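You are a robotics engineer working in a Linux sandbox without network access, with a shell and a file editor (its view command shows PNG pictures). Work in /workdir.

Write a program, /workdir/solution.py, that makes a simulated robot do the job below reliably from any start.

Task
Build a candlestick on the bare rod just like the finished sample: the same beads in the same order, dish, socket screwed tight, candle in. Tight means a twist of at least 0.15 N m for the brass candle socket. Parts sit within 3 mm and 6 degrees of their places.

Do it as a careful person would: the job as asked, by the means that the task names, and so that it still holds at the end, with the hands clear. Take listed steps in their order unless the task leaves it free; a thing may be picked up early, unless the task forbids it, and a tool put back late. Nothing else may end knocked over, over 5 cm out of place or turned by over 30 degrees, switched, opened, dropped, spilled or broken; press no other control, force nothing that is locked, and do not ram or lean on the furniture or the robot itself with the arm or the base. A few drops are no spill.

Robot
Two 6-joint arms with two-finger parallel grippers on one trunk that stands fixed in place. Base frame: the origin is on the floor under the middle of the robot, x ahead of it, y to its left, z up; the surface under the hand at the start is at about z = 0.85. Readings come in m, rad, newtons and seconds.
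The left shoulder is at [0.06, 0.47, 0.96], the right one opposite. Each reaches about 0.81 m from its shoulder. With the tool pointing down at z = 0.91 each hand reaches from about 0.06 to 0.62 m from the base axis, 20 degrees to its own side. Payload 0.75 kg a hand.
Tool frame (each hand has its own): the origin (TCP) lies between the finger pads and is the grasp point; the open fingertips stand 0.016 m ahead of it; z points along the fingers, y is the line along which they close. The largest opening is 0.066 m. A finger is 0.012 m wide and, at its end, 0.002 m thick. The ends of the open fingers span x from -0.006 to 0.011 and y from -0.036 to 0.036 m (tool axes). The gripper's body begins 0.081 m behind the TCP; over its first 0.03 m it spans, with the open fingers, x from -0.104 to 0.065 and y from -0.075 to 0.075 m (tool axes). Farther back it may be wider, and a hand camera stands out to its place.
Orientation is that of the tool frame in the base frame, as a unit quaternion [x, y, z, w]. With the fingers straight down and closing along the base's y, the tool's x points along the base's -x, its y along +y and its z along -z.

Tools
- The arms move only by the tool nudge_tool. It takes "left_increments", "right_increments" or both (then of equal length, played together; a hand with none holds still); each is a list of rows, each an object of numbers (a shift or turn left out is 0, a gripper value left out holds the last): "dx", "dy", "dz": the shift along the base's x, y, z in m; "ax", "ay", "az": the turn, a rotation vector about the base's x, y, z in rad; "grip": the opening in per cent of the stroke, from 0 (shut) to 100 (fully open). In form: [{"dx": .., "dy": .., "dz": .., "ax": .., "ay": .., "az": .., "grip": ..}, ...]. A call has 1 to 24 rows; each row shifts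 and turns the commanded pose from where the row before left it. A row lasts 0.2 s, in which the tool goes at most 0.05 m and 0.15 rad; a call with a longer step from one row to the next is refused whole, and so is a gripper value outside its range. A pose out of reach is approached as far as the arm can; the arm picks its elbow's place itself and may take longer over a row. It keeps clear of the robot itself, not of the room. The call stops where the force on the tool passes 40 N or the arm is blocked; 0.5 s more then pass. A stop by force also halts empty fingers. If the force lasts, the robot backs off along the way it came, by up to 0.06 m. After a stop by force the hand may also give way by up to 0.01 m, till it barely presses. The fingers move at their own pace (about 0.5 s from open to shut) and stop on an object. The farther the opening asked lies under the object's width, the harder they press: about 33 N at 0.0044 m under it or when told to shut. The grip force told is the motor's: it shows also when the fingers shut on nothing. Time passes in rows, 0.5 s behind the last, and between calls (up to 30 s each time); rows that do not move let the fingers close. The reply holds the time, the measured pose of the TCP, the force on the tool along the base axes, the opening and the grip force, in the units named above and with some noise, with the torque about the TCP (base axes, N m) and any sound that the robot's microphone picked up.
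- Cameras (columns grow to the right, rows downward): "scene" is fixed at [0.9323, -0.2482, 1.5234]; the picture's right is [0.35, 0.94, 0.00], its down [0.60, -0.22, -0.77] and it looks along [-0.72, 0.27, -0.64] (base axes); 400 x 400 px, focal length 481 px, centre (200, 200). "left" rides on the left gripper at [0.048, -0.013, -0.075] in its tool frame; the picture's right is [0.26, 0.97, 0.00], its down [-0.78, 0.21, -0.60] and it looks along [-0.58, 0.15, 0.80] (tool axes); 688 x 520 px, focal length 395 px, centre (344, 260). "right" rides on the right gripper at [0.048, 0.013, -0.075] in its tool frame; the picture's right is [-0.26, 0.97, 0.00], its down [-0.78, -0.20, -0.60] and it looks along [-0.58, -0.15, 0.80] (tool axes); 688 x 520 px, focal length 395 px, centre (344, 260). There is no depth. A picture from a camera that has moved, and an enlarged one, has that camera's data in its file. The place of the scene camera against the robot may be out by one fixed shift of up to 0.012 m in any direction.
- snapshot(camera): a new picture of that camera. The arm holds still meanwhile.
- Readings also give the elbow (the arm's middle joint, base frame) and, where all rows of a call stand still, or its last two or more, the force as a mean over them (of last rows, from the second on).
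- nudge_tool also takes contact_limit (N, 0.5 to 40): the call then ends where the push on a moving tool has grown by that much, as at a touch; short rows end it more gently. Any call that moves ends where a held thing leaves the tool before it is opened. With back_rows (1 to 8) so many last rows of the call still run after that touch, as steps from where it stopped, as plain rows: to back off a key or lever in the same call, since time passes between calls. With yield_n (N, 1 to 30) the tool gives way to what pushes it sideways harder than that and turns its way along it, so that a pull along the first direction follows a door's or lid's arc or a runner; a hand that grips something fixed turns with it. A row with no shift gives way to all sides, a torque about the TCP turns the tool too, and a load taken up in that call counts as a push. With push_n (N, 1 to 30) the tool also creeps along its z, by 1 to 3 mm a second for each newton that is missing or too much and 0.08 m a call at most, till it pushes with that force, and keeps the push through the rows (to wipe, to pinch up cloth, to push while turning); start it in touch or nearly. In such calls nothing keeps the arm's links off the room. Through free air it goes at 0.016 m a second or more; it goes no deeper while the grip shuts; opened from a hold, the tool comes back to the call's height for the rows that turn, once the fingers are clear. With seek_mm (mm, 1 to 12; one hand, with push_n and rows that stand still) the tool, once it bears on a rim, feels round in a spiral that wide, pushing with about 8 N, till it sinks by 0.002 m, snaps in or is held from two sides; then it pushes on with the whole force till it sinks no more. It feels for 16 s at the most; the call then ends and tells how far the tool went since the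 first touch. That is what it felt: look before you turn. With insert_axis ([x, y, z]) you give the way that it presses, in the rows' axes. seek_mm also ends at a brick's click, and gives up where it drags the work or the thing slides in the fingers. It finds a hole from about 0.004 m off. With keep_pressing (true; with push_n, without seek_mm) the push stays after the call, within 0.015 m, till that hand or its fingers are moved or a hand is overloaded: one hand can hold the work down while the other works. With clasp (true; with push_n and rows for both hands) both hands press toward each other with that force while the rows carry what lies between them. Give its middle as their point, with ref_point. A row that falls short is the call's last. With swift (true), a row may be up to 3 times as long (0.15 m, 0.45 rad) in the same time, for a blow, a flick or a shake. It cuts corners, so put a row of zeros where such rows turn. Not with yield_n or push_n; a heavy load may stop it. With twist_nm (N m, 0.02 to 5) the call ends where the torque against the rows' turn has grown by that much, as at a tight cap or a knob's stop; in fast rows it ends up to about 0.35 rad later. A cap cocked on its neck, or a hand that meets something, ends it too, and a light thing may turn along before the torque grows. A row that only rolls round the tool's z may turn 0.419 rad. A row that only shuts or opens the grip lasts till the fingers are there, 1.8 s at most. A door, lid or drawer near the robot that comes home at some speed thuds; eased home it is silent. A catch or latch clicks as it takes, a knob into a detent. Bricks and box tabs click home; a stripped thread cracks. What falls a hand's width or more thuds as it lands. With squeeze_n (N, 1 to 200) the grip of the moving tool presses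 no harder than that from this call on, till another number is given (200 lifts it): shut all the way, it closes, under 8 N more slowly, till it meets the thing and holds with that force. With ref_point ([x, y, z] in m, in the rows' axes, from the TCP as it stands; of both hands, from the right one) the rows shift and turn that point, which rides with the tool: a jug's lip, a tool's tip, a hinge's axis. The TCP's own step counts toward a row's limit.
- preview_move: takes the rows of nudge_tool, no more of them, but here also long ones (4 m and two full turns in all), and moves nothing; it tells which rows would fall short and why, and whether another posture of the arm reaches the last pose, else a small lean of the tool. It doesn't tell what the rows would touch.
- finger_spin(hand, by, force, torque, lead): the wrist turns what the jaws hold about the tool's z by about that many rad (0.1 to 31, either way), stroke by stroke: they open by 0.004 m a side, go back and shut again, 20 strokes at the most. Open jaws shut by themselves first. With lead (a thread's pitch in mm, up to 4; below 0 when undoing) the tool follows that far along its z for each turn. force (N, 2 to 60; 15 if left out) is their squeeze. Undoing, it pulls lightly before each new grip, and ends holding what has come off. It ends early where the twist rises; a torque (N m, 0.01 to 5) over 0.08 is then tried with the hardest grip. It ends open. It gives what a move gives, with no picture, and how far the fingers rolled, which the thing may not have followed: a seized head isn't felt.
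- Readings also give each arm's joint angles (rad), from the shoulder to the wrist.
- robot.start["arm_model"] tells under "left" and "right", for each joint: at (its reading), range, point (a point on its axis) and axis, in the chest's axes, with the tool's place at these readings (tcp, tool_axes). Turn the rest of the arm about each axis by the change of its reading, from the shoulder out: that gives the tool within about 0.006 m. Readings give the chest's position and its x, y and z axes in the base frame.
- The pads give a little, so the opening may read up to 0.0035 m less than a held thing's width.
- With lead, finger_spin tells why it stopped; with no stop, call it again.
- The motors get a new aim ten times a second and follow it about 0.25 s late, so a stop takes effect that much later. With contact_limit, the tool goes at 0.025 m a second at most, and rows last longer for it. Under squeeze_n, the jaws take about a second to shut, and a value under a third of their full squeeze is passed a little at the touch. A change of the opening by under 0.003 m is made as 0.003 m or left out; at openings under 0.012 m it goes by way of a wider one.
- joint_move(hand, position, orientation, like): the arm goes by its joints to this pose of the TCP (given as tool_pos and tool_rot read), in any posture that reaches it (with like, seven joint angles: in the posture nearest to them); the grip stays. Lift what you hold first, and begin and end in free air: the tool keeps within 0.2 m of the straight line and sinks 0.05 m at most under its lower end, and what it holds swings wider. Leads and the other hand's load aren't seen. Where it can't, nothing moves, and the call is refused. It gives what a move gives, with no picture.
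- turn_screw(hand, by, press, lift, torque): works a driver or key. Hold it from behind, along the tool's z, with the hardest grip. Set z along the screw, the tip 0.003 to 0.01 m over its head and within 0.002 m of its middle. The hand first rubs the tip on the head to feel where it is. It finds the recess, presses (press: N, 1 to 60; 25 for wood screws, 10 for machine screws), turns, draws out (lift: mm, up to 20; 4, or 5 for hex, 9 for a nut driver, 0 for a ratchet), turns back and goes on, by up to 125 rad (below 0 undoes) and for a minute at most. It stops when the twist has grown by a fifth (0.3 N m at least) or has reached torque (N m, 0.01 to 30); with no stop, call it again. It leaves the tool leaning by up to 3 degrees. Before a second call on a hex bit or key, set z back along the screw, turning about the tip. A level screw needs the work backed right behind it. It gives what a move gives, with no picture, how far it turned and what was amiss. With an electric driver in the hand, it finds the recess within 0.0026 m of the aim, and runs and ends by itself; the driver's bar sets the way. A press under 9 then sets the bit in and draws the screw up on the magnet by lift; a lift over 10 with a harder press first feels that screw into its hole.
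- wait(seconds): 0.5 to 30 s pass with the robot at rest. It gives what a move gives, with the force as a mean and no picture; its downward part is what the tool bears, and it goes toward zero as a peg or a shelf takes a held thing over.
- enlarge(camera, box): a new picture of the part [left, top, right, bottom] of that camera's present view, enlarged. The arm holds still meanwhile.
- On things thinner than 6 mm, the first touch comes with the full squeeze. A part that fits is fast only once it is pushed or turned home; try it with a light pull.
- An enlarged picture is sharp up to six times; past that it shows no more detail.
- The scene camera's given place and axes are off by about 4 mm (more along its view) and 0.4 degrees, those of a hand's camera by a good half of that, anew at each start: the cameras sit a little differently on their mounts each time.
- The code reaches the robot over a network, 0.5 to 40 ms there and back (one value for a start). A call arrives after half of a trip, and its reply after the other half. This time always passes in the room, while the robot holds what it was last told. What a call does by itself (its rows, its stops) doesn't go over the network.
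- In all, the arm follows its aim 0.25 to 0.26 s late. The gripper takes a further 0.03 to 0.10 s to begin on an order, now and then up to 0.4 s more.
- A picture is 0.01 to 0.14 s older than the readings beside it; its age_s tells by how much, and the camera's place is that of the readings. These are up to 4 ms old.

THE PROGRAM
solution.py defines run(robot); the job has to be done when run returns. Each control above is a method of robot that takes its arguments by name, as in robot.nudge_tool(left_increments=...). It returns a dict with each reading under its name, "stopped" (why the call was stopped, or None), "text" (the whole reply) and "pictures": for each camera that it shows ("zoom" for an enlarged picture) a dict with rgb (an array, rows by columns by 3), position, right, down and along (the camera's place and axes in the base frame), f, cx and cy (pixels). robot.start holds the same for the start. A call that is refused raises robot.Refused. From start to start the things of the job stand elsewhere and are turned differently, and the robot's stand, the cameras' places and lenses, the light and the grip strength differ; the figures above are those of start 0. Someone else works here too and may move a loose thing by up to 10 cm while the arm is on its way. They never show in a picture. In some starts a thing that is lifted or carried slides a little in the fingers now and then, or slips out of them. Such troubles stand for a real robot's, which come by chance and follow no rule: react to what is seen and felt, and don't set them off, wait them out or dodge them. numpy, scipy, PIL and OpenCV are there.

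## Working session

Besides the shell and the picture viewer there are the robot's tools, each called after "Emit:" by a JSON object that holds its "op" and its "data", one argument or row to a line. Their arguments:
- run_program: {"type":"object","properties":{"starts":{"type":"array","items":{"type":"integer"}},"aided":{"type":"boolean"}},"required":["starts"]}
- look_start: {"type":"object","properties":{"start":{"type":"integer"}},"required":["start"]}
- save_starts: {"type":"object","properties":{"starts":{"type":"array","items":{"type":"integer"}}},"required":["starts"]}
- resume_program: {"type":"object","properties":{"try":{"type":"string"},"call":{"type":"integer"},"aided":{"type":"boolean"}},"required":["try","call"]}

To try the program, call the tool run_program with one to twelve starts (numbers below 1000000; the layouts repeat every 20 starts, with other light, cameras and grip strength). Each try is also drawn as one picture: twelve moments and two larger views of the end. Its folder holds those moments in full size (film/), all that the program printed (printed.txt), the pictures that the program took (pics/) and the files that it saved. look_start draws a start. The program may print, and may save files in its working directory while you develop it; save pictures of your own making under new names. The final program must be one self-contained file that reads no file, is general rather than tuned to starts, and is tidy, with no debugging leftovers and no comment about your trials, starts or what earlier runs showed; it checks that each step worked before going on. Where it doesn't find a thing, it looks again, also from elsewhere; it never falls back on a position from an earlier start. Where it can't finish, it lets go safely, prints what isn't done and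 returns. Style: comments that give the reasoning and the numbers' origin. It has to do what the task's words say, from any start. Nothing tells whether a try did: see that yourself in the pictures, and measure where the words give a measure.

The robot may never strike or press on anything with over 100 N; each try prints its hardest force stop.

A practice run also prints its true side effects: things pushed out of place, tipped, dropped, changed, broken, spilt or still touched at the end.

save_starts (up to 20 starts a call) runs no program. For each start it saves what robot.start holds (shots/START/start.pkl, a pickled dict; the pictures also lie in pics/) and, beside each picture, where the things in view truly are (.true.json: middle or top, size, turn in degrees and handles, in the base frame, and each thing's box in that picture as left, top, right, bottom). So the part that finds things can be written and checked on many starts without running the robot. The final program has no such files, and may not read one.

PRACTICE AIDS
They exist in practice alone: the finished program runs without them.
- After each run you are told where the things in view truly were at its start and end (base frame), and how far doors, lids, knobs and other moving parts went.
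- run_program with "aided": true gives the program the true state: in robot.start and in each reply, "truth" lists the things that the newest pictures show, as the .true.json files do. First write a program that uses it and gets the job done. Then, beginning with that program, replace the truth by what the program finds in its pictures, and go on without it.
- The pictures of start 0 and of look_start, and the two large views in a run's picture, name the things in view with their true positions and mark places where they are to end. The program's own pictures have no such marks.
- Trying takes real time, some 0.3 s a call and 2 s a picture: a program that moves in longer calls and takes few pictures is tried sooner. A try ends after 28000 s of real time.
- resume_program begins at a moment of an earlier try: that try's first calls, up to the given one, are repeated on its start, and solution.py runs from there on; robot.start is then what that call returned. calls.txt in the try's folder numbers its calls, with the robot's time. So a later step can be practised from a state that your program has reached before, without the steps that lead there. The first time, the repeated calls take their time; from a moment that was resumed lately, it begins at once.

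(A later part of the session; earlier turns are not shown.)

```bash
cd /workdir; cat src/p3_arm.py
```

```text
# ----------------------------------------------------------------------------------------
# The arms: geometry, the errors of their readings, and moving against joint friction.
# ----------------------------------------------------------------------------------------

TIP = 0.016                     # the fingertips stand this far ahead of the TCP
OPEN = 0.066
ROW = ("dx", "dy", "dz", "ax", "ay", "az")
JOINTS = [0, 1, 3, 4, 5, 6]     # of the seven readings, the third is a dummy
CAMERA_PLACE = {"left": np.array([0.0477, -0.0125, -0.0749]), "right": np.array([0.0477, 0.0125, -0.0749])}
# Half the width of each joint's dead band (rad), measured by moving it to and fro.
DEAD_BAND = np.array([2.5, 18, 8, 3, 4, 3]) * 0.001
# How far each joint rests below its command (rad per N m of the arm's own weight), and how
# stiffly it presses (N m per rad); both from commands set against readings.
SAG = np.array([0, 3.3, 1.3, 8, 5, 0]) * 0.001
STIFFNESS = np.array([70, 165, 240, 18, 58, 12])


def about(axis, a):
    """Rotation matrices about y (1) or z (2), for an array of angles."""
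    i, j = (axis + 1) % 3, (axis + 2) % 3
    R = np.zeros(np.shape(a) + (3, 3))
    R[..., axis, axis] = 1
    R[..., i, i] = R[..., j, j] = np.cos(a)
    R[..., j, i] = np.sin(a)
    R[..., i, j] = -np.sin(a)
    return R


def tool_axes(yaw, tilt):
    """Fingers down and closing level, then tipped by `tilt` toward the heading `yaw`."""
    return about(2, yaw) @ about(1, np.pi - np.asarray(tilt))


def wrap(a):
    return (a + np.pi) % (2 * np.pi) - np.pi


def picture_axes(picture):
    return Rotation.from_matrix(np.c_[picture["right"], picture["down"], picture["along"]]).as_matrix()


def finger_bodies(width):
    """Each finger as two convex bodies (tool frame): from its tip to its knee, and on to its root."""
    bodies = []
    for side in (-1, 1):
        tip = [(x, y, TIP) for x in (-0.001, 0.0093) for y in (0, 0.002)]
        knee = [(x, y, -0.040) for x in (-0.022, 0.027) for y in (0.002, 0.025)]
        root = [(x, y, z) for x, z in ((-0.027, -0.055), (0.036, -0.046), (0.036, -0.060), (-0.02, -0.081), (0.02, -0.081))
                for y in (0.002, 0.028)]
        for body in (tip + knee, knee + root):
            bodies.append((np.array(body) + [0, width / 2, 0]) * [1, side, 1])
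    return bodies


class Arm:
    """One arm. Its joint angles q are: heading, upper arm's lean, elbow, roll, pitch, roll.

    "Read" poses are those that the motors tell; p and R are the true ones, in the frame in
    which the table is level at TABLE.
    """

    # How large the errors tend to be: joint offsets (6, rad), give under weight (4, rad per
    # N m), the camera's turn (3, rad), the shoulder's shift (3, m), the camera's shift (3, m).
    SPREAD = 0.001 * np.array([20, 8, 12, 40, 20, 40, 0.3, 1.5, 2, 5, 4, 4, 2, 3, 3, 2, 2, 2, 2])

    def __init__(self, robot, name):
        self.robot, self.name, self.other = robot, name, None
        start, model = robot.start, robot.start["arm_model"][name]
        chest = np.array(start["chest position"])
        points = np.array(model["point"])[JOINTS] + chest
        tcp = np.array(model["tcp"]) + chest
        self.shoulder = points[1]
        self.links = np.linalg.norm([points[2] - points[1], points[4] - points[2], tcp - points[4]], axis=1)
        q = self.joints_for(tcp, np.array(model["tool_axes"]).T)[0]
        self.signs = np.sign(np.sum(self.jacobian(q)[3:].T * np.array(model["axis"])[JOINTS], axis=1))
        self.zero = q - self.signs * np.array(model["at"])[JOINTS]
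        self.limits = np.sort(self.zero[:, None] + self.signs[:, None] * np.array(model["range"])[JOINTS])

        picture = start["pictures"][name]
        R = Rotation.from_quat(start[name + "_tool_rot"]).as_matrix()
        self.white = white_of(picture["rgb"])
        self.camera_axes = R.T @ picture_axes(picture)
        # The TCP's reading and the camera's place differ by a fixed bias of a millimetre or so.
        self.bias = start[name + "_tool_pos"] - (picture["position"] - R @ CAMERA_PLACE[name])
        self.errors, self.calibrated = np.zeros(len(self.SPREAD)), False
        self.lead = np.zeros(6)         # where each joint's command lies in its dead band
        self.readings = 1
        self.load = None                # the Thing in the fingers, in the tool's frame
        self.push = 0.0                 # the force with which it is to press down
        self.note(start)
        # The commanded pose can't be read. It follows the rows exactly, and where it began
        # is averaged from the places at which the joints come to rest.
        self.command, self.rests = self.pose_for(self.q + self.strain(self.q)), 1
        self.open_view = self.view_of(picture)

    # --- geometry

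    def chain(self, q):
        """Elbow, wrist, TCP, and the frames after the forearm, its roll, and at the tool."""
        q = np.asarray(q)
        heading = about(2, q[..., 0])
        elbow = self.shoulder + self.links[0] * (heading @ about(1, q[..., 1]))[..., 2]
        forearm = heading @ about(1, q[..., 1] + q[..., 2])
        wrist = elbow + self.links[1] * forearm[..., 2]
        rolled = forearm @ about(2, q[..., 3])
        R = rolled @ about(1, q[..., 4]) @ about(2, q[..., 5])
        return elbow, wrist, wrist + self.links[2] * R[..., 2], forearm, rolled, R

    def pose_for(self, q):
        chain = self.chain(q)
        return chain[2], chain[5]

    def jacobian(self, q):
        elbow, wrist, p, forearm, rolled, R = self.chain(q)
        axes = np.array([UP, forearm[:, 1], forearm[:, 1], forearm[:, 2], rolled[:, 1], R[:, 2]])
        return np.vstack([np.cross(axes, p - [self.shoulder, self.shoulder, elbow, wrist, wrist, wrist]).T, axes.T])

    def joints_for(self, p, R):
        """Joint angles (elbow up) for a pose, and the length by which the arm could still stretch."""
        a, b, c = self.links
        d = p - c * R[..., 2] - self.shoulder
        far = np.linalg.norm(d, axis=-1)
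        heading = np.arctan2(d[..., 1], d[..., 0])
        bend = np.arccos(np.clip((far ** 2 - a * a - b * b) / (2 * a * b), -1, 1))
        lean = np.arccos(d[..., 2] / far) - np.arctan2(b * np.sin(bend), a + b * np.cos(bend))
        W = np.swapaxes(about(2, heading) @ about(1, lean + bend), -1, -2) @ R
        return np.stack([heading, lean, bend, np.arctan2(W[..., 1, 2], W[..., 0, 2]),
                         np.arccos(np.clip(W[..., 2, 2], -1, 1)),
                         np.arctan2(W[..., 2, 1], -W[..., 2, 0])], axis=-1), a + b - far

    def weight(self, q):
        """The torque of the arm's own weight about each joint."""
        elbow, wrist, _, forearm, rolled, R = self.chain(q)
        # The links as point masses (kg), as usual for an arm of this size.
        upper = (0.8, 0.3 * self.shoulder + 0.7 * elbow)
        lower = (0.7, (elbow + wrist) / 2)
        hand = (0.9, wrist + 0.08 * R[..., 2] - 0.015 * R[..., 0])
        torques = [sum(np.sum(np.cross(at - pivot, -9.81 * mass * UP) * axis, -1) for mass, at in masses)
                   for pivot, axis, masses in ((self.shoulder, forearm[..., 1], (upper, lower, hand)),
                                               (elbow, forearm[..., 1], (lower, hand)),
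                                               (wrist, forearm[..., 2], (hand,)),
                                               (wrist, rolled[..., 1], (hand,)))]
        return np.stack([0 * torques[0], *torques, 0 * torques[0]], -1)

    def joint_errors(self, q, errors):
        """True minus read joint angles: a fixed offset, and a give in step with the weight's torque."""
        return errors[:6] + self.weight(q) * np.r_[0, errors[6:10], 0]

    def strain(self, q):
        """How far the commands have to lie off these joint angles to bear the arm and to push."""
        return -SAG * self.weight(q) - self.push * self.jacobian(q)[2] / STIFFNESS

    def true_pose(self, p, R, errors=None):
        """Where the tool truly is when it is read at p, R."""
        errors = self.errors if errors is None else errors
        q = self.joints_for(p, R)[0]
        (p0, R0), (p1, R1) = self.pose_for(q), self.pose_for(q + self.joint_errors(q, errors))
        return p + p1 - p0 + errors[13:16], R1 @ np.swapaxes(R0, -1, -2) @ R

    def read_joints(self, p, R):
        """The joint readings at which the tool is truly at p, R."""
        true = self.joints_for(p - self.errors[13:16], R)[0]
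        return true - self.joint_errors(true - self.joint_errors(true, self.errors), self.errors)

    def camera_pose(self, p, R, errors=None):
        """The camera's true place and axes when the tool is read at p, R."""
        errors = self.errors if errors is None else errors
        p, R = self.true_pose(p, R, errors)
        return p + R @ (CAMERA_PLACE[self.name] + errors[16:]), R @ turn(errors[10:13]) @ self.camera_axes

    # --- readings and pictures

    def note(self, reply):
        n = self.name
        self.q = self.zero + self.signs * np.array(reply[n + "_joint angles"])[JOINTS]
        self.width = reply[n + "_gripper_width"]
        self.force = np.array(reply.get(n + "_mean force", reply[n + "_ft_force"]))  #DEV
        self.twist = reply[n + "_wrist_torque"][2]      # what resists a clockwise turn
        # The joints tell the tool's orientation with less noise than its own reading has,
        # once their zeros have been averaged from many readings.
        p = reply[n + "_tool_pos"] - self.bias
        self.readings += 1
        drift = wrap(self.joints_for(p, Rotation.from_quat(reply[n + "_tool_rot"]).as_matrix())[0] - self.q)
        self.zero += drift / min(self.readings, 30)
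        self.set_read(p, self.pose_for(self.q + drift / min(self.readings, 30))[1])
        return reply

    def set_read(self, p, R):
        self.read = p, R
        self.p, self.R = self.true_pose(p, R)

    def pose(self):
        """The tool's present place, yaw and tilt."""
        yaw = self.facing(self.p, np.arctan2(-self.R[0, 1], self.R[1, 1]))
        return np.r_[self.p, yaw, np.arctan2(self.R[:2, 2] @ [np.cos(yaw), np.sin(yaw)], -self.R[2, 2])]

    def heading(self, places):
        """The direction in which these places lie from the shoulder."""
        return np.arctan2(places[..., 1] - self.shoulder[1], places[..., 0] - self.shoulder[0])

    def facing(self, place, yaw):
        """The same yaw, counted so that the wrist is turned by under half a turn."""
        return self.heading(place) + wrap(yaw - self.heading(place))

    def grip_tilt(self):
        """The tilt at which the load is upright."""
        return np.arctan2(-self.load.axis[0], -self.load.axis[2])

    def view_of(self, picture):
        R = picture_axes(picture) @ self.camera_axes.T
        self.set_read(picture["position"] - R @ CAMERA_PLACE[self.name], R)
        view = View(picture, self, self.read)
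        for body in finger_bodies(self.width):
            view.block(self.p + body @ self.R.T, view.f * 0.009)
        view.keep()
        return view

    def look(self):
        """A picture, once the arm has come to rest: pictures are a little older than readings."""
        self.rest()
        return self.view_of(self.robot.snapshot(camera=self.name)["pictures"][self.name])

    def would_see(self, poses, points):
        """From each pose, which points the camera would see past the open fingers, and how far off."""
        R = tool_axes(poses[:, 3], poses[:, 4])
        local = (points - poses[:, None, :3]) @ R - CAMERA_PLACE[self.name]
        local = local @ self.camera_axes
        pixels = self.open_view.centre + self.open_view.f * local[..., :2] / np.maximum(local[..., 2:], 0.001)
        # 25 px from the fingers and the picture's edge leave room for a part and for errors.
        free = cv2.erode(self.open_view.kept, np.ones((51, 51)), borderValue=0)
        return pick(free, np.clip(pixels, -9, 9000)) > 0.5, np.linalg.norm(local, axis=2)

    def bodies(self):
        """The arm as convex bodies, for what it hides from the other cameras."""
        boxes = [grid((-0.036, 0.036), (-0.075, 0.075), (-0.081, -0.12)),
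                 grid((-0.104, 0.065), (-0.03, 0.03), (-0.07, -0.15))]
        elbow, wrist = self.chain(self.q)[:2]
        cube = grid(*[(-0.035, 0.035)] * 3)
        links = [np.vstack([a + cube, b + cube]) for a, b in ((elbow, wrist), (wrist, (wrist + self.p) / 2))]
        return [self.p + body @ self.R.T for body in finger_bodies(self.width) + boxes] + links

    # --- moving

    def send(self, rows, **options):
        try:
            reply = self.note(self.robot.nudge_tool(**{self.name + "_increments": rows}, **options))
        except self.robot.Refused as refusal:
            raise Setback(str(refusal))
        if reply["stopped"]:            # the robot then takes both measured poses as its commands
            for arm in (self, self.other):
                arm.note(reply)
                arm.command, arm.rests, arm.push, arm.lead = arm.read, 2, 0.0, np.zeros(6)
            raise Setback(reply["stopped"])
        for row in rows:
            step = np.array([row.get(key, 0) for key in ROW])
            self.command = self.command[0] + step[:3], turn(step[3:]) @ self.command[1]

    def steer(self, changes):
        """Takes the joints' commands through these changes from where they are, a row or more each."""
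        p, R = self.pose_for(self.joints_for(*self.command)[0] + np.vstack([np.zeros(6), changes]))
        rows = []
        for shift, twist in zip(np.diff(p, axis=0), rotvec(R[1:] @ np.swapaxes(R[:-1], 1, 2))):
            n = int(max(np.linalg.norm(shift) / 0.048, np.linalg.norm(twist) / 0.145)) + 1
            rows += [dict(zip(ROW, (np.r_[shift, twist] / n).tolist()))] * n
        for i in range(0, len(rows), 24):
            self.send(rows[i:i + 24])

    def press(self, force):
        """Changes the force with which the tool presses on what it rests on.

        The shoulder does the pushing, once its command has crossed its dead band.
        """
        before, self.push = self.strain(self.q) + self.lead, force
        self.lead[1] = DEAD_BAND[1]
        self.steer(np.arange(1, 5)[:, None] / 4 * (self.strain(self.q) + self.lead - before))

    def rest(self, seconds=0.5):
        self.note(self.robot.wait(seconds=seconds))

    def grip(self, width, **options):
        self.send([{"grip": float(np.clip(100 * width / OPEN, 0, 100))}], **options)

    def follow(self, changes, least, bound=False):
        """Takes the joints through these changes from their present angles, one row each.

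        A joint stays put till its command has crossed its dead band, so the command leads
        by that much, wherever the joint is to go farther than `least`. A `bound` hand goes
        as the thing in its fingers lets it, so its readings tell nothing of the bands.
        """
        start = self.q.copy()
        lead, turning_point, commands = self.lead.copy(), np.zeros(6), [self.lead.copy()]
        for change, ahead in zip(changes, np.vstack([changes[1:], changes[-1:]])):
            way = np.sign(ahead - turning_point) * (np.abs(ahead - turning_point) > least)
            lead = np.where(way != 0, way * DEAD_BAND, lead)
            turning_point = np.where(way != 0, ahead, turning_point)
            commands.append(change + lead)
        strains = [self.strain(start + change) - self.strain(start) for change in changes]
        self.steer(np.array(commands[1:]) - commands[0] + strains)
        if bound:
            self.lead = lead
            return
        # A joint that slid has its command at the band's edge; one that didn't is short of it.
        moved = self.q - start
        slid = (np.abs(changes).max(axis=0) > 0.03) | (moved * lead > 0.002 * DEAD_BAND)
        short = np.clip(commands[-1] - moved, -0.9 * DEAD_BAND, 0.9 * DEAD_BAND)
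        self.lead = np.where(slid, np.sign(lead) * DEAD_BAND, short)
        if slid[1] and slid[2] and np.abs(changes[-1, :5]).max() > 0.1:
            self.rests += 1
            (p, R), (p1, R1) = self.command, self.pose_for(self.joints_for(*self.read)[0] + self.lead + self.strain(self.q))
            self.command = p + (p1 - p) / min(self.rests, 15), turn(rotvec(R1 @ R.T) / min(self.rests, 15)) @ R

    def through(self, p, R):
        """Takes the tool through these true poses; a joint isn't troubled for under 0.0015 rad."""
        q = np.unwrap(np.vstack([self.joints_for(*self.read)[0], self.read_joints(p, R)]), axis=0)
        changes = q[1:] - q[0]
        self.follow(changes * (np.abs(changes).max(axis=0) > 0.0015), 0.0015)

    def straight(self, p, R=None, step=0.02):
        """Moves the tool on a straight line, in rows of about `step`."""
        twist = np.zeros(3) if R is None else rotvec(R @ self.R.T)
        n = int(max(np.linalg.norm(p - self.p) / step, np.linalg.norm(twist) / (5 * step))) + 1
        s = np.arange(1, n + 1)[:, None] / n
        self.through(self.p + s * (p - self.p), turn(s * twist) @ self.R)

    def adjust(self, shift, twist, upright, shoulder=True):
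        """A small move, by those joints that make it most surely.

        Taking up a dead band jolts the tool by about a fifth of the band, and a joint's travel
        is good to a sixth, so it can be better to leave a joint alone. `upright` weighs an
        error in height against one to the side; 0.02 rad weigh as much as 1 mm.
        """
        weights = np.array([1, 1, upright, 0.05, 0.05, 0.02])
        J, wanted = self.jacobian(self.q) * weights[:, None], np.r_[shift, twist] * weights
        options_by_cost = []
        for free in itertools.product((0, 1), {0, shoulder}, *[(0, 1)] * 4):
            K = J * free
            change = np.linalg.solve(K.T @ K + np.diag(np.sum(J ** 2, axis=0)) / 400, K.T @ wanted)
            doubt = free * (np.abs(np.sign(change) * DEAD_BAND - self.lead) / 10 + np.abs(change) / 6 + 0.0003)
            options_by_cost.append((np.sum((J @ change - wanted) ** 2) + np.sum((J * doubt) ** 2), change))
        change = min(options_by_cost, key=lambda option: option[0])[1]
        self.glide(change, np.linalg.norm(shift))

    def glide(self, change, length):
        """Changes the joint angles evenly, at 15 mm a second."""
        n = int(length / 0.003) + 2
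        self.follow(np.arange(1, n + 1)[:, None] / n * change, 0.0002)

    def sink(self, distance):
        """Lowers the tool by the shoulder alone. At the rod's height that is nearly straight down."""
        self.glide(-distance / self.jacobian(self.q)[2, 1] * np.eye(6)[1], abs(distance))

    def line_up(self, p, R, near=0.0008, tries=6):
        """Brings the tool to where the shoulder alone will take it down through p."""
        for attempt in range(tries + 1):
            arc = self.jacobian(self.q)[:3, 1]
            shift = p - self.p - (p - self.p)[2] * arc / arc[2]
            if flat(shift) < near or attempt == tries:
                return flat(shift)
            self.adjust(shift, rotvec(R @ self.R.T), upright=0.25, shoulder=False)

    def settle(self, p, R, near=0.001, height=0.002, level=0.015, tries=5):
        """Corrects what a move has left over, till the tool is this near its aim."""
        for _ in range(tries):
            shift, twist = p - self.p, rotvec(R @ self.R.T)
            if flat(shift) < near and abs(shift[2]) < height and flat(twist) < level:
                break
            self.adjust(shift, twist, upright=near / height)


def box_around(picture, t, R, points):
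    """The box of a camera's view, in its own proportions, that holds these points."""
    size = np.array(picture["rgb"].shape[1::-1], float)
    local = (np.reshape(points, (-1, 3)) - t) @ R
    u = [picture["cx"], picture["cy"]] + picture["f"] * local[:, :2] / np.maximum(local[:, 2:], 0.01)
    half = size / 2 * np.clip((np.ptp(u, axis=0) / size).max(), 1 / 6, 1)      # sharp up to six times
    middle = np.clip((u.min(0) + u.max(0)) / 2, half, size - half)
    return np.r_[middle - half, middle + half].round(1).tolist()
```

```bash
cd /workdir; cat src/p4_plan.py src/p7_run.py
```

```text
# ----------------------------------------------------------------------------------------
# Keeping clear: the room is a list of upright cylinders (x, y, radius, top), the hand a
# cloud of points, the arm's links a row of balls. A pose is (x, y, z, yaw, tilt).
# ----------------------------------------------------------------------------------------

LINK_RADIUS = 0.045


def hand_points(width):
    """Points over the gripper's surface, some 12 mm apart (tool frame)."""
    points = [grid(np.linspace(-0.036, 0.036, 6), np.linspace(-0.075, 0.075, 11), (-0.081, -0.11)),     # rail
              grid((-0.104, -0.084, -0.064), (-0.025, 0, 0.025), (-0.081, -0.11, -0.14)),               # block
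              grid((0.042, 0.065), (-0.025, 0, 0.025), (-0.068, -0.095))]                               # camera
    for body in finger_bodies(width)[::2]:
        for s in (0, 0.15, 0.3, 0.5, 0.75, 1, 1.25):
            corners = body[:4] + s * (body[4:] - body[:4])
            points += [corners, (corners[:2] + corners[2:]) / 2]
    for body in finger_bodies(width)[1::2]:
        points.append(body[4:])
    return np.vstack(points)


def cloud_of(arm, width=None):
    """The hand's points with those of its load."""
    points = hand_points(arm.width if width is None else width)
    return points if arm.load is None else np.vstack([points, arm.load.points()])


def gap_to(points, cylinders):
    """Distance from each set of points (n x m x 3) to the nearest cylinder."""
    if not len(cylinders):
        return np.full(len(points), 1.0)
    x, y, radius, top = np.array(cylinders, np.float32).T
    points = points.astype(np.float32)[..., None]
    beside = np.hypot(points[..., 0, :] - x, points[..., 1, :] - y) - radius
    above = points[..., 2, :] - top
    gap = np.hypot(np.maximum(beside, 0), np.maximum(above, 0)) + np.minimum(np.maximum(beside, above), 0)
    return gap.min(axis=(1, 2))


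def reach_margin(arm, poses):
    """How much reach each pose leaves (m; below 0 there is none), a joint's last 0.1 rad as 0.01 m."""
    poses = np.atleast_2d(poses)
    q, stretch = arm.joints_for(poses[:, :3], tool_axes(poses[:, 3], poses[:, 4]))
    room = np.minimum(q - arm.limits[:, 0], arm.limits[:, 1] - q)[:, [0, 1, 3, 4, 5]].min(axis=1)
    # The wrist must not come near straight, where its two rolls whirl round.
    return np.min([stretch, 0.1 * room + 0.002, 0.1 * (q[:, 4] - 0.3)], axis=0)


def link_balls(arm, q):
    """The middles of the balls that cover forearm and wrist, for each set of joint angles."""
    elbow, wrist, tcp = (point[:, None] for point in arm.chain(q)[:3])
    s = np.linspace(0, 1, 7)[:, None]
    return np.concatenate([elbow + s * (wrist - elbow), wrist + s[1:3] * 1.2 * (tcp - wrist)], axis=1)


def clearance(arm, poses, cloud, cylinders):
    """The least distance from hand, load and arm to the things on the table, for each pose."""
    poses = np.atleast_2d(poses)
    R = tool_axes(poses[:, 3], poses[:, 4])
    return np.minimum(gap_to(poses[:, None, :3] + cloud @ np.swapaxes(R, 1, 2), cylinders),
                      gap_to(link_balls(arm, arm.joints_for(poses[:, :3], R)[0]), cylinders) - LINK_RADIUS)


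def skyline(arm):
    """The upper side of an arm with a tilted hand, as cylinders for the other arm to keep clear of."""
    points = hand_points(arm.width)
    return ([(x, y, 0.008, z) for x, y, z in arm.p + points[points[:, 0] < -0.03] @ arm.R.T]
            + [(x, y, LINK_RADIUS, z + LINK_RADIUS) for x, y, z in link_balls(arm, arm.q[None])[0]])


def between(corners, step):
    """Poses along the legs between corners, the first left out; a radian counts as 0.25 m."""
    poses = []
    for a, b in zip(corners[:-1], corners[1:]):
        n = int(max(np.linalg.norm((b - a)[:3]), 0.25 * np.linalg.norm((b - a)[3:])) / step) + 1
        poses.append(a + np.arange(1, n + 1)[:, None] / n * (b - a))
    return np.vstack(poses)


def find_way(arm, start, goal, cloud, cylinders, floor):
    """The corners of a way that rises to `floor`, crosses and comes down, clear of all things; or None."""
    ends = np.array([start, goal])
    end_gaps = clearance(arm, ends, cloud, cylinders)
    end_reach = reach_margin(arm, ends).min()
    random = np.random.default_rng(0)

    def room_on(corners):
        poses = between(corners, 0.012)
        if reach_margin(arm, poses).min() < min(0.008, end_reach - 0.002):
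            return 0
        # An end may lie near a thing; from there the room only has to grow with the distance.
        away = np.linalg.norm(poses[:, None, :3] - ends[:, :3], axis=2)
        funnel = (end_gaps - 0.002 + 0.2 * np.maximum(away - 0.012, 0)).min(axis=1)
        gaps = clearance(arm, poses, cloud, cylinders)
        return gaps[gaps < funnel].min(initial=1)

    def roomiest(ways):
        """The shortest with 25 mm of room, which covers what the arm trails and sags; 8 mm at least."""
        best, most = None, 0.008
        for way in sorted(ways, key=lambda way: np.linalg.norm(np.diff(way, axis=0) * [1, 1, 1, 0.1, 0.1], axis=1).sum() + 0.02 * len(way)):
            room = room_on(way)
            if room > most:
                best, most = way, room + 0.001
            if room > 0.025:
                break
        return best

    def raised(pose, z, back=0.0):
        return np.r_[pose[:2] + back * unit((arm.shoulder - pose[:3])[:2]), max(z, pose[2]), pose[3:]]

    def way_up(end):
        if end[2] >= floor:
            return [end]
        ways = [[end, raised(end, floor, back)] for back in (0, 0.04, 0.08)]
        for _ in range(150):
            aside = end + random.normal(size=5) * [0.04, 0.04, 0, 0.2, 0.1] + random.uniform(0, 0.06) * np.eye(5)[2]
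            ways.append([end, aside, raised(aside, floor, random.choice([0, 0.05]))])
        return roomiest(ways)

    if np.linalg.norm(goal[:3] - start[:3]) < 0.08 and room_on(ends) > 0.025:
        return [start, goal]
    up, down = way_up(start), way_up(goal)
    if up is None or down is None:
        return None
    a, b = up[-1], down[-1]
    ways = [[a, b]] + [[a, raised(a, z, back), raised(b, z, back), b] for z in floor + np.arange(4) * 0.04 for back in (0, 0.06)]
    for _ in range(200):
        via = raised((a + b) / 2 + random.normal(size=5) * [0.09, 0.12, 0.06, 0.4, 0.15], floor)
        ways += [[a, via, b], [a, raised(a, via[2], 0.04), via, raised(b, via[2], 0.04), b]]
    over = roomiest(ways)
    return over and up[:-1] + over + down[-2::-1]


def travel(arm, way):
    """Goes along a way at 0.12 m/s, slower into each corner so that the lagging arm doesn't cut it."""
    poses = []
    for a, b in zip(way[:-1], way[1:]):
        leg = between([a, b], 0.024)
        last = leg[-2] if len(leg) > 1 else a
        if np.abs(b - a).max() > 1e-6:
            poses += [leg[:-1], last + np.array([[0.55], [0.87], [1]]) * (b - last)]
    if poses:
        poses = np.vstack(poses)
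        arm.through(poses[:, :3], tool_axes(poses[:, 3], poses[:, 4]))




def run(robot):
    job = Job(robot)
    try:
        job.build()
    except Exception as reason:         # whatever has gone wrong, the hands have to come clear
        import traceback; log(traceback.format_exc())  #DEV
        print("Stopped: %s. Not done: %s." % (reason, ", ".join(map(name_of, job.to_do))))
        job.clear_hands()
    job.wind_up()
    for doubt in job.doubts:
        print("Not confirmed: %s." % doubt)
```

```bash
cd /workdir; cat src/p5_room.py
```

```text
# ----------------------------------------------------------------------------------------
# The room: what stands where, and the calibration of arms and cameras against it.
# ----------------------------------------------------------------------------------------

FOOT_TOP = TABLE + SHAPES["foot"].height
ROD_TOP = TABLE + 0.1778
ROD_RADIUS = 0.003
STACK_TOP = TABLE + 0.164       # the beads fill the rod up to here; the rest is for dish and socket
SAMPLE_TOP = TABLE + 0.262
# The socket drops 4 mm on to the rod before its thread takes; six turns of 1 mm seat it.
SOCKET_LOOSE, SOCKET_HOME = ROD_TOP - 0.004, ROD_TOP - 0.010
CANDLE_DEPTH = 0.018            # the sample's candle stands this deep in its socket
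LOOSE = BEADS + ("candle", "socket", "dish")


class Overview:
    """The fixed camera."""

    # Its errors as described: the shift against the robot (m), and the turn (rad).
    SPREAD = np.array([0.008] * 3 + [0.006] * 3)

    def __init__(self, robot):
        self.robot, self.picture = robot, robot.start["pictures"]["scene"]
        self.white = white_of(self.picture["rgb"])
        self.read = np.array(self.picture["position"]), picture_axes(self.picture)
        self.errors, self.calibrated = np.zeros(6), False

    def camera_pose(self, t, R, errors=None):
        errors = self.errors if errors is None else errors
        return t + errors[:3], turn(errors[3:]) @ R

    def look(self):
        return View(self.robot.snapshot(camera="scene")["pictures"]["scene"], self, self.read)

    def look_at(self, points):
        box = box_around(self.picture, *self.camera_pose(*self.read), points)
        return View(self.robot.enlarge(camera="scene", box=box)["pictures"]["zoom"], self, self.read)


class Thing:
    """Something that rests on the table, as last seen."""

    def __init__(self, kind, centre, axis=UP):
        self.kind, self.shape, self.centre, self.axis = kind, SHAPES[kind], np.array(centre), axis
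        # Before it is measured: it rests on the table, but the candle may stand in its block.
        self.guess = np.r_[centre[:2], self.shape.rest(axis)]
        self.doubt = [0.1, 0.1, 0.005 if kind == "candle" else 0.0001]

    def upright(self):
        return self.axis is UP

    def points(self):
        return circles(self.shape.profile, self.centre, self.axis, 16).reshape(-1, 3)

    def cylinder(self):
        points = self.points()
        radius = np.linalg.norm(points[:, :2] - self.centre[:2], axis=1).max()
        return (*self.centre[:2], radius, points[:, 2].max())


def column(x, y, radius, top, bottom=TABLE):
    """The corners of an upright cylinder."""
    return circles([(radius, bottom), (radius, top)], np.array([x, y, 0]), UP, 16).reshape(-1, 3)


def in_work_area(centres):
    """Where a hand could get at a thing."""
    x, y = centres[..., 0], centres[..., 1]
    return (x > 0.15) & (x < 0.72) & (np.abs(y) < 0.62)


def near(centre, radius):
    return lambda centres: np.linalg.norm(centres[..., :2] - centre[:2], axis=-1) < radius


def toppled_axes(shape):
    """Ways in which a part may lie after a fall, 30 degrees apart. Flat parts drop on a face."""
    leans = (np.pi / 2, 1.1, 0.65) if shape is BALL else (np.pi / 2,) if shape.height > shape.radius else ()
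    return [np.r_[np.sin(lean) * np.cos(a), np.sin(lean) * np.sin(a), np.cos(lean)]
            for lean in leans for a in np.arange(12) * np.pi / 6]


def search(view, kind, allowed, count=3, axis=UP):
    """Fits of a part at the likeliest places, each with a merit from 0 to 1, the best first.

    With a calibrated camera the part has to rest on the table, which tests its size.
    """
    fits, shape = [], SHAPES[kind]
    lean = 0.004 if axis is UP else 0.25 if shape is BALL else (0.01, 0.01, 0.25)
    raised = kind == "candle" and axis is UP        # it may stand in its block
    for centre, _ in candidates(view, kind, allowed, count, axis):
        if view.camera.calibrated:
            fit = fit_part(view, kind, centre, axis, (0.02, 0.02, 0.005 if raised else 0.0015), lean, 0.003 if axis is UP else 0.006)
        else:
            fit = fit_part(view, kind, centre, axis, 0.02, 0.04, 0.006)
        inside, outside, _ = np.ravel(match(view, kind, fit.centre[None], fit.axis))
        fit.merit = fit.support * min(1, fit.seen / 0.5) * np.clip(1.5 * inside - 0.6 * outside * (kind not in GREY), 0, 1)
        if shape is BALL:               # its outline hardly tells which way up it is
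            fit.merit *= 0.75 + 0.25 * fit.hole
        # Its direction is known far better than its distance, which the table's height gives.
        if not (view.camera.calibrated and raised):
            fit.centre = view.t + (fit.centre - view.t) * (centre[2] - view.t[2]) / (fit.centre[2] - view.t[2])
        if axis is UP:
            fit.axis = UP
        fits.append(fit)
    return sorted(fits, key=lambda fit: -fit.merit)


def along_axis(view, image, places, heights, sideways):
    """An image's values over places on the table, this far to the side of their axes (places x heights)."""
    places = np.atleast_2d(places) * [1, 1, 0]
    side = np.cross(UP, unit((view.t - places) * [1, 1, 0]))
    return pick(image, view.project((places + sideways * side)[:, None] + np.asarray(heights)[:, None] * UP))


def rod_likeness(view, places, heights, beside):
    """How much each place looks like having a thin brass rod over it."""
    left, middle, right = (np.mean([along_axis(view, view.like("rod"), places, heights, d + e) for e in (-0.001, 0, 0.001)], axis=0)
                           for d in (-beside, 0, beside))
    return np.clip(middle - np.maximum(left, right), 0, 1).mean(axis=1)


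def fit_rod(view, xy, bottom):
    """Fits the rod's bare part, from a height up; the fit's centre is the tip."""
    length = (ROD_TOP - bottom) / MM
    shape = Shape([(3, 0), (3, length - 1.2), (1.9, length)])
    tip = np.r_[xy[:2], ROD_TOP]
    shifts = np.arange(-0.008, 0.008, 0.0003)
    places = tip + shifts[:, None] * unit(np.cross(UP, tip - view.t))
    likeness = rod_likeness(view, places, np.linspace(bottom, ROD_TOP, 20), 0.0045)
    tip = places[np.argmax(np.convolve(likeness, np.ones(7), "same") * np.exp(-(shifts / 0.012) ** 2) - np.abs(shifts))]

    def edges_at(centre, axis, reach):
        points, normals, sorts = model_edges(view, shape, centre - shape.height / 2 * axis, axis, inner=False)
        real = (centre - points) @ axis < shape.height - 0.0005     # its lower end is no edge
        return points[real], normals[real], sorts[real]

    return fit_edges(view, "rod", edges_at, tip, UP, [0.0015] * 3 + [0.006] * 3, 0.0022 * view.f / view.depth(tip))


def likely_feet(view, level, allowed):
    """Places where a grey disc lies under beads that reach up to `level`, and a bare rod above."""
    places = grid(np.arange(0.15, 0.72, 0.004), np.arange(-0.62, 0.62, 0.004), [(TABLE + FOOT_TOP) / 2])
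    places = places[allowed(places)]
    heights = np.linspace(FOOT_TOP + 0.005, ROD_TOP - 0.02, 14)
    beaded, bare = heights[heights < level], heights[heights > level + 0.01]
    coloured = np.max([view.like(kind) for kind in BEADS if kind != "black"], axis=0)
    scores = np.zeros(len(places))
    for i in np.array_split(np.arange(len(places)), 4):
        if len(beaded):
            scores[i] += np.mean([along_axis(view, coloured, places[i], beaded, d) for d in (-0.012, 0, 0.012)], axis=0).sum(axis=1)
        if len(bare):
            scores[i] += rod_likeness(view, places[i], bare, 0.009) * len(bare)
    best = np.argsort(-scores)[:1500]
    inside, _, contrast = match(view, "foot", places[best], blur=3)
    return peaks(places[best], scores[best] / len(heights) * inside * contrast, 0.03, 0.03, 3)


def read_beads(view, foot):
    """The beads on a candlestick from the bottom up, or None where they don't add up.

    Each colour is sought along the axis as the camera sees it. There is one loose bead of
    each colour, so the colours that show most clearly are taken till the rod is full.
    """
    slope = (view.t[2] - TABLE - 0.1) / flat(view.t - foot)
    # Seen from above, a bead's front covers the axis lower down than the bead sits.
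    heights = np.arange(FOOT_TOP - 0.012 * slope, STACK_TOP - 0.028 * slope, 0.0005)
    found = []
    for kind in BEADS:
        like = np.mean([along_axis(view, view.like(kind), foot, heights, d)[0] for d in (-0.008, -0.004, 0.004, 0.008)], axis=0)
        like = np.convolve(like, np.ones(13) / 13, "same")          # over 6 mm, half the thinnest bead
        found.append((like.max(), heights[like > 0.9 * like.max()].mean() if like.max() else 0, kind))
    order, level = [], FOOT_TOP
    for clearness, height, kind in sorted(found, reverse=True):
        if clearness > 0.2 and level < STACK_TOP - 0.004:
            order.append((height, kind))
            level += SHAPES[kind].height
    return [kind for _, kind in sorted(order)] if abs(level - STACK_TOP) < 0.004 else None


class Sighting:
    """The direction in which a camera saw a thing's middle."""

    def __init__(self, view, thing, fit):
        self.camera, self.read, self.thing = view.camera, view.read, thing
        local = (fit.centre - view.t) @ view.R
        self.bearing = local[:2] / local[2]
        # An outline gives its middle to a third of a pixel, and its model is good to 0.15 mm.
        self.doubt = np.hypot(0.3 / view.f, 0.00015 / local[2]) / (fit.support * fit.seen)


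def calibrate(cameras, sightings):
    """Finds the errors of arms and cameras, and the things' places, that suit all sightings.

    Gauss-Newton steps, in which sightings that miss count ever less: they are mistakes, or
    the thing has been moved.
    """
    things = list(dict.fromkeys(s.thing for s in sightings))
    first = np.cumsum([0] + [len(camera.errors) for camera in cameras])
    spread = np.concatenate([camera.SPREAD for camera in cameras] + [thing.doubt for thing in things])
    for width in (100, 25, 8, 3, 2, 2):
        known = np.concatenate([camera.errors for camera in cameras] + [thing.centre - thing.guess for thing in things])
        normal, pull = np.diag(spread ** -2.0), -known / spread ** 2
        for camera, column in zip(cameras, first):
            own = [s for s in sightings if s.camera is camera]
            if not own:
                continue
            read = [np.array(part) for part in zip(*(s.read for s in own))]
            centres, bearings, doubts = (np.array(part) for part in zip(*((s.thing.centre, s.bearing, [s.doubt]) for s in own)))

            def misses(change, shift):
                t, R = camera.camera_pose(*read, camera.errors + change)
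                local = np.einsum("ni,nij->nj", centres + shift - t, R)
                return (local[:, :2] / local[:, 2:] - bearings) / doubts

            miss, slopes = misses(0, 0), np.zeros((len(own), 2, len(spread)))
            for i, change in enumerate(np.eye(len(camera.errors)) * 1e-5):
                slopes[:, :, column + i] = (misses(change, 0) - miss) / 1e-5
            places = first[-1] + 3 * np.array([things.index(s.thing) for s in own])
            for i, shift in enumerate(np.eye(3) * 1e-5):
                slopes[np.arange(len(own)), :, places + i] = (misses(0, shift) - miss) / 1e-5
            weighted = slopes / (1 + np.sum(miss ** 2, axis=1) / width ** 2)[:, None, None]
            normal += weighted.reshape(-1, len(spread)).T @ slopes.reshape(-1, len(spread))
            pull -= weighted.reshape(-1, len(spread)).T @ miss.ravel()
            if width == 2: log_misses(camera, own, miss)  #DEV
        step = np.linalg.solve(normal, pull)
        for camera, change in zip(cameras, np.split(step, first[1:])):
            camera.errors = camera.errors + change
        for thing, shift in zip(things, step[first[-1]:].reshape(-1, 3)):
            thing.centre = thing.centre + shift


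class Room:
    """What is known of the table, kept up to date from every picture."""

    def __init__(self, robot):
        self.arms = left, right = [Arm(robot, name) for name in HANDS]
        left.other, right.other = right, left
        self.scene = Overview(robot)
        self.things = {}        # the loose parts on the table and the block, by kind
        self.cups = []
        self.missed = []        # what a hand came for and didn't find
        self.foot = self.sample = None
        self.built = []         # the kinds on the rod, from the bottom up
        self.socket_level = SOCKET_LOOSE    # the height of the socket's bottom on the rod
        self.steadier = None    # the arm that holds the foot down
        self.ground = None      # the outline of the places at which things were found
        self.sightings = []

    # --- what stands in the way

    def level(self):
        """The height on which the next bead comes to rest."""
        return FOOT_TOP + sum(SHAPES[kind].height for kind in self.built if kind in BEADS)

    def seat(self, kind):
        """Where the middle of the next part comes to rest."""
        bottom = {"socket": self.socket_level, "candle": self.top()[2] - CANDLE_DEPTH}.get(kind, self.level())
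        return np.r_[self.foot.centre[:2], bottom + SHAPES[kind].height / 2]

    def top(self):
        """Where the next part goes on: the rod's tip, or the socket's mouth."""
        return np.r_[self.foot.centre[:2], self.socket_level + SHAPES["socket"].height if "socket" in self.built else ROD_TOP]

    def fit_top(self, view, guess):
        if "socket" in self.built:
            half = SHAPES["socket"].height / 2 * UP
            fit = fit_part(view, "socket", guess - half, UP, (0.004, 0.004, 0.002), 0.006, 0.005)
            fit.centre = fit.centre + half
            return fit
        return fit_rod(view, guess, max(ROD_TOP - 0.04, self.level() + 0.005))

    def candlestick(self):
        """The work so far, as cylinders."""
        if self.foot is None:
            return []
        x, y = self.foot.centre[:2]
        parts = [self.foot.cylinder(), (x, y, ROD_RADIUS, ROD_TOP), (x, y, 0.025, self.level())]
        tops = {"dish": self.level() + 0.009, "socket": ROD_TOP + 0.032, "candle": SAMPLE_TOP}
        return parts + [(x, y, SHAPES[kind].radius, top) for kind, top in tops.items() if kind in self.built]

    def the_sample(self):
        if self.sample is None:
            return []
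        x, y = self.sample.centre[:2]
        return [self.sample.cylinder(), (x, y, 0.028, ROD_TOP), (x, y, 0.014, SAMPLE_TOP)]

    def obstacles(self, without=None):
        others = [thing.cylinder() for thing in [*self.things.values(), *self.cups] if thing is not without]
        others += self.the_sample() + (skyline(self.steadier) if self.steadier else [])
        return others + ([] if without is self.foot else self.candlestick())

    def hide_arms(self, view):
        for arm in self.arms:
            for body in arm.bodies():
                view.block(body, view.f * (0.0015 if arm.calibrated else 0.006))
        view.keep()
        return view

    def hide_known(self, view, kind, centre=None):
        """Leaves free only what can be this kind: what other things show is theirs.

        Where the part's place is known, things behind it can't hide it.
        """
        view.clear()
        bodies = [thing.points() for thing in [*self.things.values(), *self.cups] if thing.kind != kind]
        bodies += [column(*cylinder) for cylinder in self.the_sample() + self.candlestick()]
        for body in bodies:
            if centre is None or flat(body.mean(axis=0) - view.t) < flat(centre - view.t):
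                view.block(body)
        return view

    # --- finding things

    def overview(self):
        return self.hide_arms(self.scene.look())

    def close_up(self, view, centre, radius, height):
        """The fixed camera's view enlarged about a place; a hand's view is near enough as it is."""
        if view.camera is not self.scene:
            view.clear()
            return view
        return self.hide_arms(self.scene.look_at(column(*centre[:2], radius + 0.022, centre[2] + 0.55 * height, centre[2] - 0.55 * height)))

    def find_foot(self, view, level, other=None, area=in_work_area):
        """The foot whose beads reach up to `level`, leaving out the other foot, or None."""
        def allowed(places):
            return area(places) & (True if other is None else ~near(other.centre, 0.09)(places))

        view.clear()
        for centre, _ in likely_feet(view, level, allowed):
            close = self.close_up(view, centre, 0.057, SHAPES["foot"].height)
            close.block(column(*centre[:2], 0.02 if level > FOOT_TOP else ROD_RADIUS, ROD_TOP, FOOT_TOP))
            fits = search(close, "foot", near(centre, 0.035), 2)
            if fits: log("  find foot", fits[0].centre * 1e3, "merit %.2f" % fits[0].merit)  #DEV
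            if fits and fits[0].merit > 0.3:
                return Thing("foot", fits[0].centre)
        return None

    def find_part(self, view, kind, fallen=False):
        """Tries the likeliest places of a view in close-ups; tells whether the part is found."""
        def allowed(places):        # where a hand has twice found nothing, the fixed camera is misled
            errors = sum(near(thing.centre, 0.03)(places) for thing in self.missed if thing.kind == kind)
            return in_work_area(places) & ((errors < 2) | (view.camera is not self.scene))

        self.things.pop(kind, None)
        shape, best, least = SHAPES[kind], None, 0.35 if view.camera is self.scene else 0.5
        axes = toppled_axes(shape) if fallen else []
        self.hide_known(view, kind)
        places = [place for axis in [UP] + axes[:6] for place in candidates(view, kind, allowed, 3, axis)]
        for centre, _ in places and peaks(*map(np.array, zip(*places)), 1.5 * shape.radius, 0, 3):
            close = self.hide_known(self.close_up(view, centre, 0.05 if axes else 1.1 * shape.radius, shape.height), kind, centre)
            for axis in [UP] + axes:
                for fit in search(close, kind, near(centre, 0.05 if axes else 0.02), 1, axis):
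                    log("  find", kind, fit.centre * 1e3, fit.axis * 100, "merit %.2f" % fit.merit)  #DEV
                    merit = fit.merit if axis is UP else 1.5 * fit.merit - 0.55     # with so many guesses, some suit by chance
                    if merit > least and allowed(fit.centre):
                        best, least = (close, fit), merit
                if axis is UP and least > 0.85:
                    break
            if least > 0.8:
                break
        if best:
            self.record(kind, *best)
        return bool(best)

    def find_cups(self, view):
        self.cups = []
        self.hide_known(view, "cup")
        for _ in range(6):
            for centre, score in candidates(view, "cup", lambda centres: centres[:, 0] > 0.3, 1):
                if score > 0.3:
                    self.cups.append(Thing("cup", centre))
                    view.block(self.cups[-1].points(), 2)

    def record(self, kind, view, fit):
        """Notes a sighting. A thing has been moved if it lies 3 mm and half a degree off that line of sight."""
        thing = self.things.get(kind)
        if thing and view.camera.calibrated:
            way = thing.centre - view.t
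            if np.linalg.norm(np.cross(way, unit(fit.centre - view.t))) > 0.003 + 0.009 * np.linalg.norm(way):
                thing = None
        if thing is None:
            thing = self.things[kind] = Thing(kind, fit.centre, fit.axis)
        if not thing.upright():
            thing.centre, thing.axis = fit.centre, fit.axis
        elif fit.support > 0.6 and fit.seen > 0.55:
            self.sightings.append(Sighting(view, thing, fit))

    def survey(self):
        """Finds whatever isn't yet measured well, the things with the plainest colours first."""
        view, measured = self.overview(), {sighting.thing for sighting in self.sightings}
        self.find_cups(view)
        for kind in LOOSE:
            if self.things.get(kind) not in measured:
                self.find_part(view, kind)
        for centre, score in candidates(self.hide_known(view, "block"), "block", in_work_area, 1):
            self.things["block"] = Thing("block", centre)
        self.ground = cv2.convexHull(np.float32([thing.centre[:2] for thing in [*self.things.values(), self.foot, self.sample]]))

    def follow_foot(self, view, foot, level, other):
        """A candlestick's foot: the same, unless the view shows that it has been moved."""
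        view.clear()
        view.block(column(*foot.centre[:2], 0.025, ROD_TOP, FOOT_TOP))
        fit = fit_part(view, "foot", foot.centre, UP, (0.004, 0.004, 0.001), 0.002, 0.006)
        if fit.support < 0.85 or flat(fit.centre - foot.centre) > 0.002: log("  stands seen %.2f sup %.2f" % (fit.seen, fit.support), (fit.centre - foot.centre) * 1e3)  #DEV
        if fit.seen < 0.3 or (fit.support > 0.75 and flat(fit.centre - foot.centre) < 0.003):
            return foot
        found = self.find_foot(view, level, other, near(foot.centre, 0.13))      # it goes 0.1 m at most
        return found if found and flat(found.centre - foot.centre) > 0.003 else foot

    def check(self):
        """Finds anew what has left its place; returns how far the farthest thing has gone."""
        view, before = self.overview(), (self.sample, self.foot)
        self.sample = self.follow_foot(view, self.sample, STACK_TOP, self.foot)
        self.foot = self.follow_foot(view, self.foot, self.level(), self.sample)
        moves = [flat(now.centre - then.centre) for now, then in zip((self.sample, self.foot), before)]
        for kind, thing in list(self.things.items()):
            if kind in LOOSE:
                self.hide_known(view, kind, thing.centre)
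                fit = fit_part(view, kind, thing.centre, thing.axis, 0.001, 0.002, 0.005)
                inside = match(view, kind, thing.centre[None], thing.axis)[0][0]
                if inside < 0.35 and fit.seen > 0.3: log("  check", kind, "seen %.2f sup %.2f inside %.2f" % (fit.seen, fit.support, inside), (fit.centre - thing.centre) * 1e3)  #DEV
                if fit.seen > 0.6 and inside < 0.35:
                    found = self.find_part(view, kind, fallen=not thing.upright())
                    moves.append(flat(self.things[kind].centre - thing.centre) if found else np.inf)
        return max(moves)

    def shows_seated(self, view, kind):
        """Whether a view shows this part in its place on the candlestick."""
        shape, seat = SHAPES[kind], self.seat(kind)
        view = self.close_up(view, seat, shape.radius, shape.height)
        fit = fit_part(view, kind, seat, UP, 0.003, 0.02, 0.004)
        inside, miss = match(view, kind, fit.centre[None], fit.axis)[0][0], fit.centre - seat
        log("   seated sup %.2f seen %.2f inside %.2f" % (fit.support, fit.seen, inside), miss * 1e3, "lean %.3f" % angle(fit.axis, UP))  #DEV
        return fit.seen > 0.5 and fit.support > 0.5 and inside > 0.35 and abs(miss[2]) < 0.003 and flat(miss) < 0.006

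    # --- looking with the hands

    def observe(self, view, kinds):
        """Looks for known things in a hand's view, and improves the calibration by them.

        An arm that isn't calibrated yet may see them 60 mm off their places.
        """
        fits, rough = {}, not view.camera.calibrated
        for kind in kinds:
            thing = self.things.get(kind)
            if thing and view.shows(thing.centre, -60 * rough):
                if not rough:
                    self.hide_known(view, kind, thing.centre)
                for fit in search(view, kind, near(thing.centre, 0.06 if rough else 0.015), 1, thing.axis):
                    if fit.merit > 0.55:
                        self.record(kind, view, fit)
                        fits[kind] = fit
        calibrate([*self.arms, self.scene], self.sightings)
        for arm in self.arms:
            arm.set_read(*arm.read)
        return fits
```

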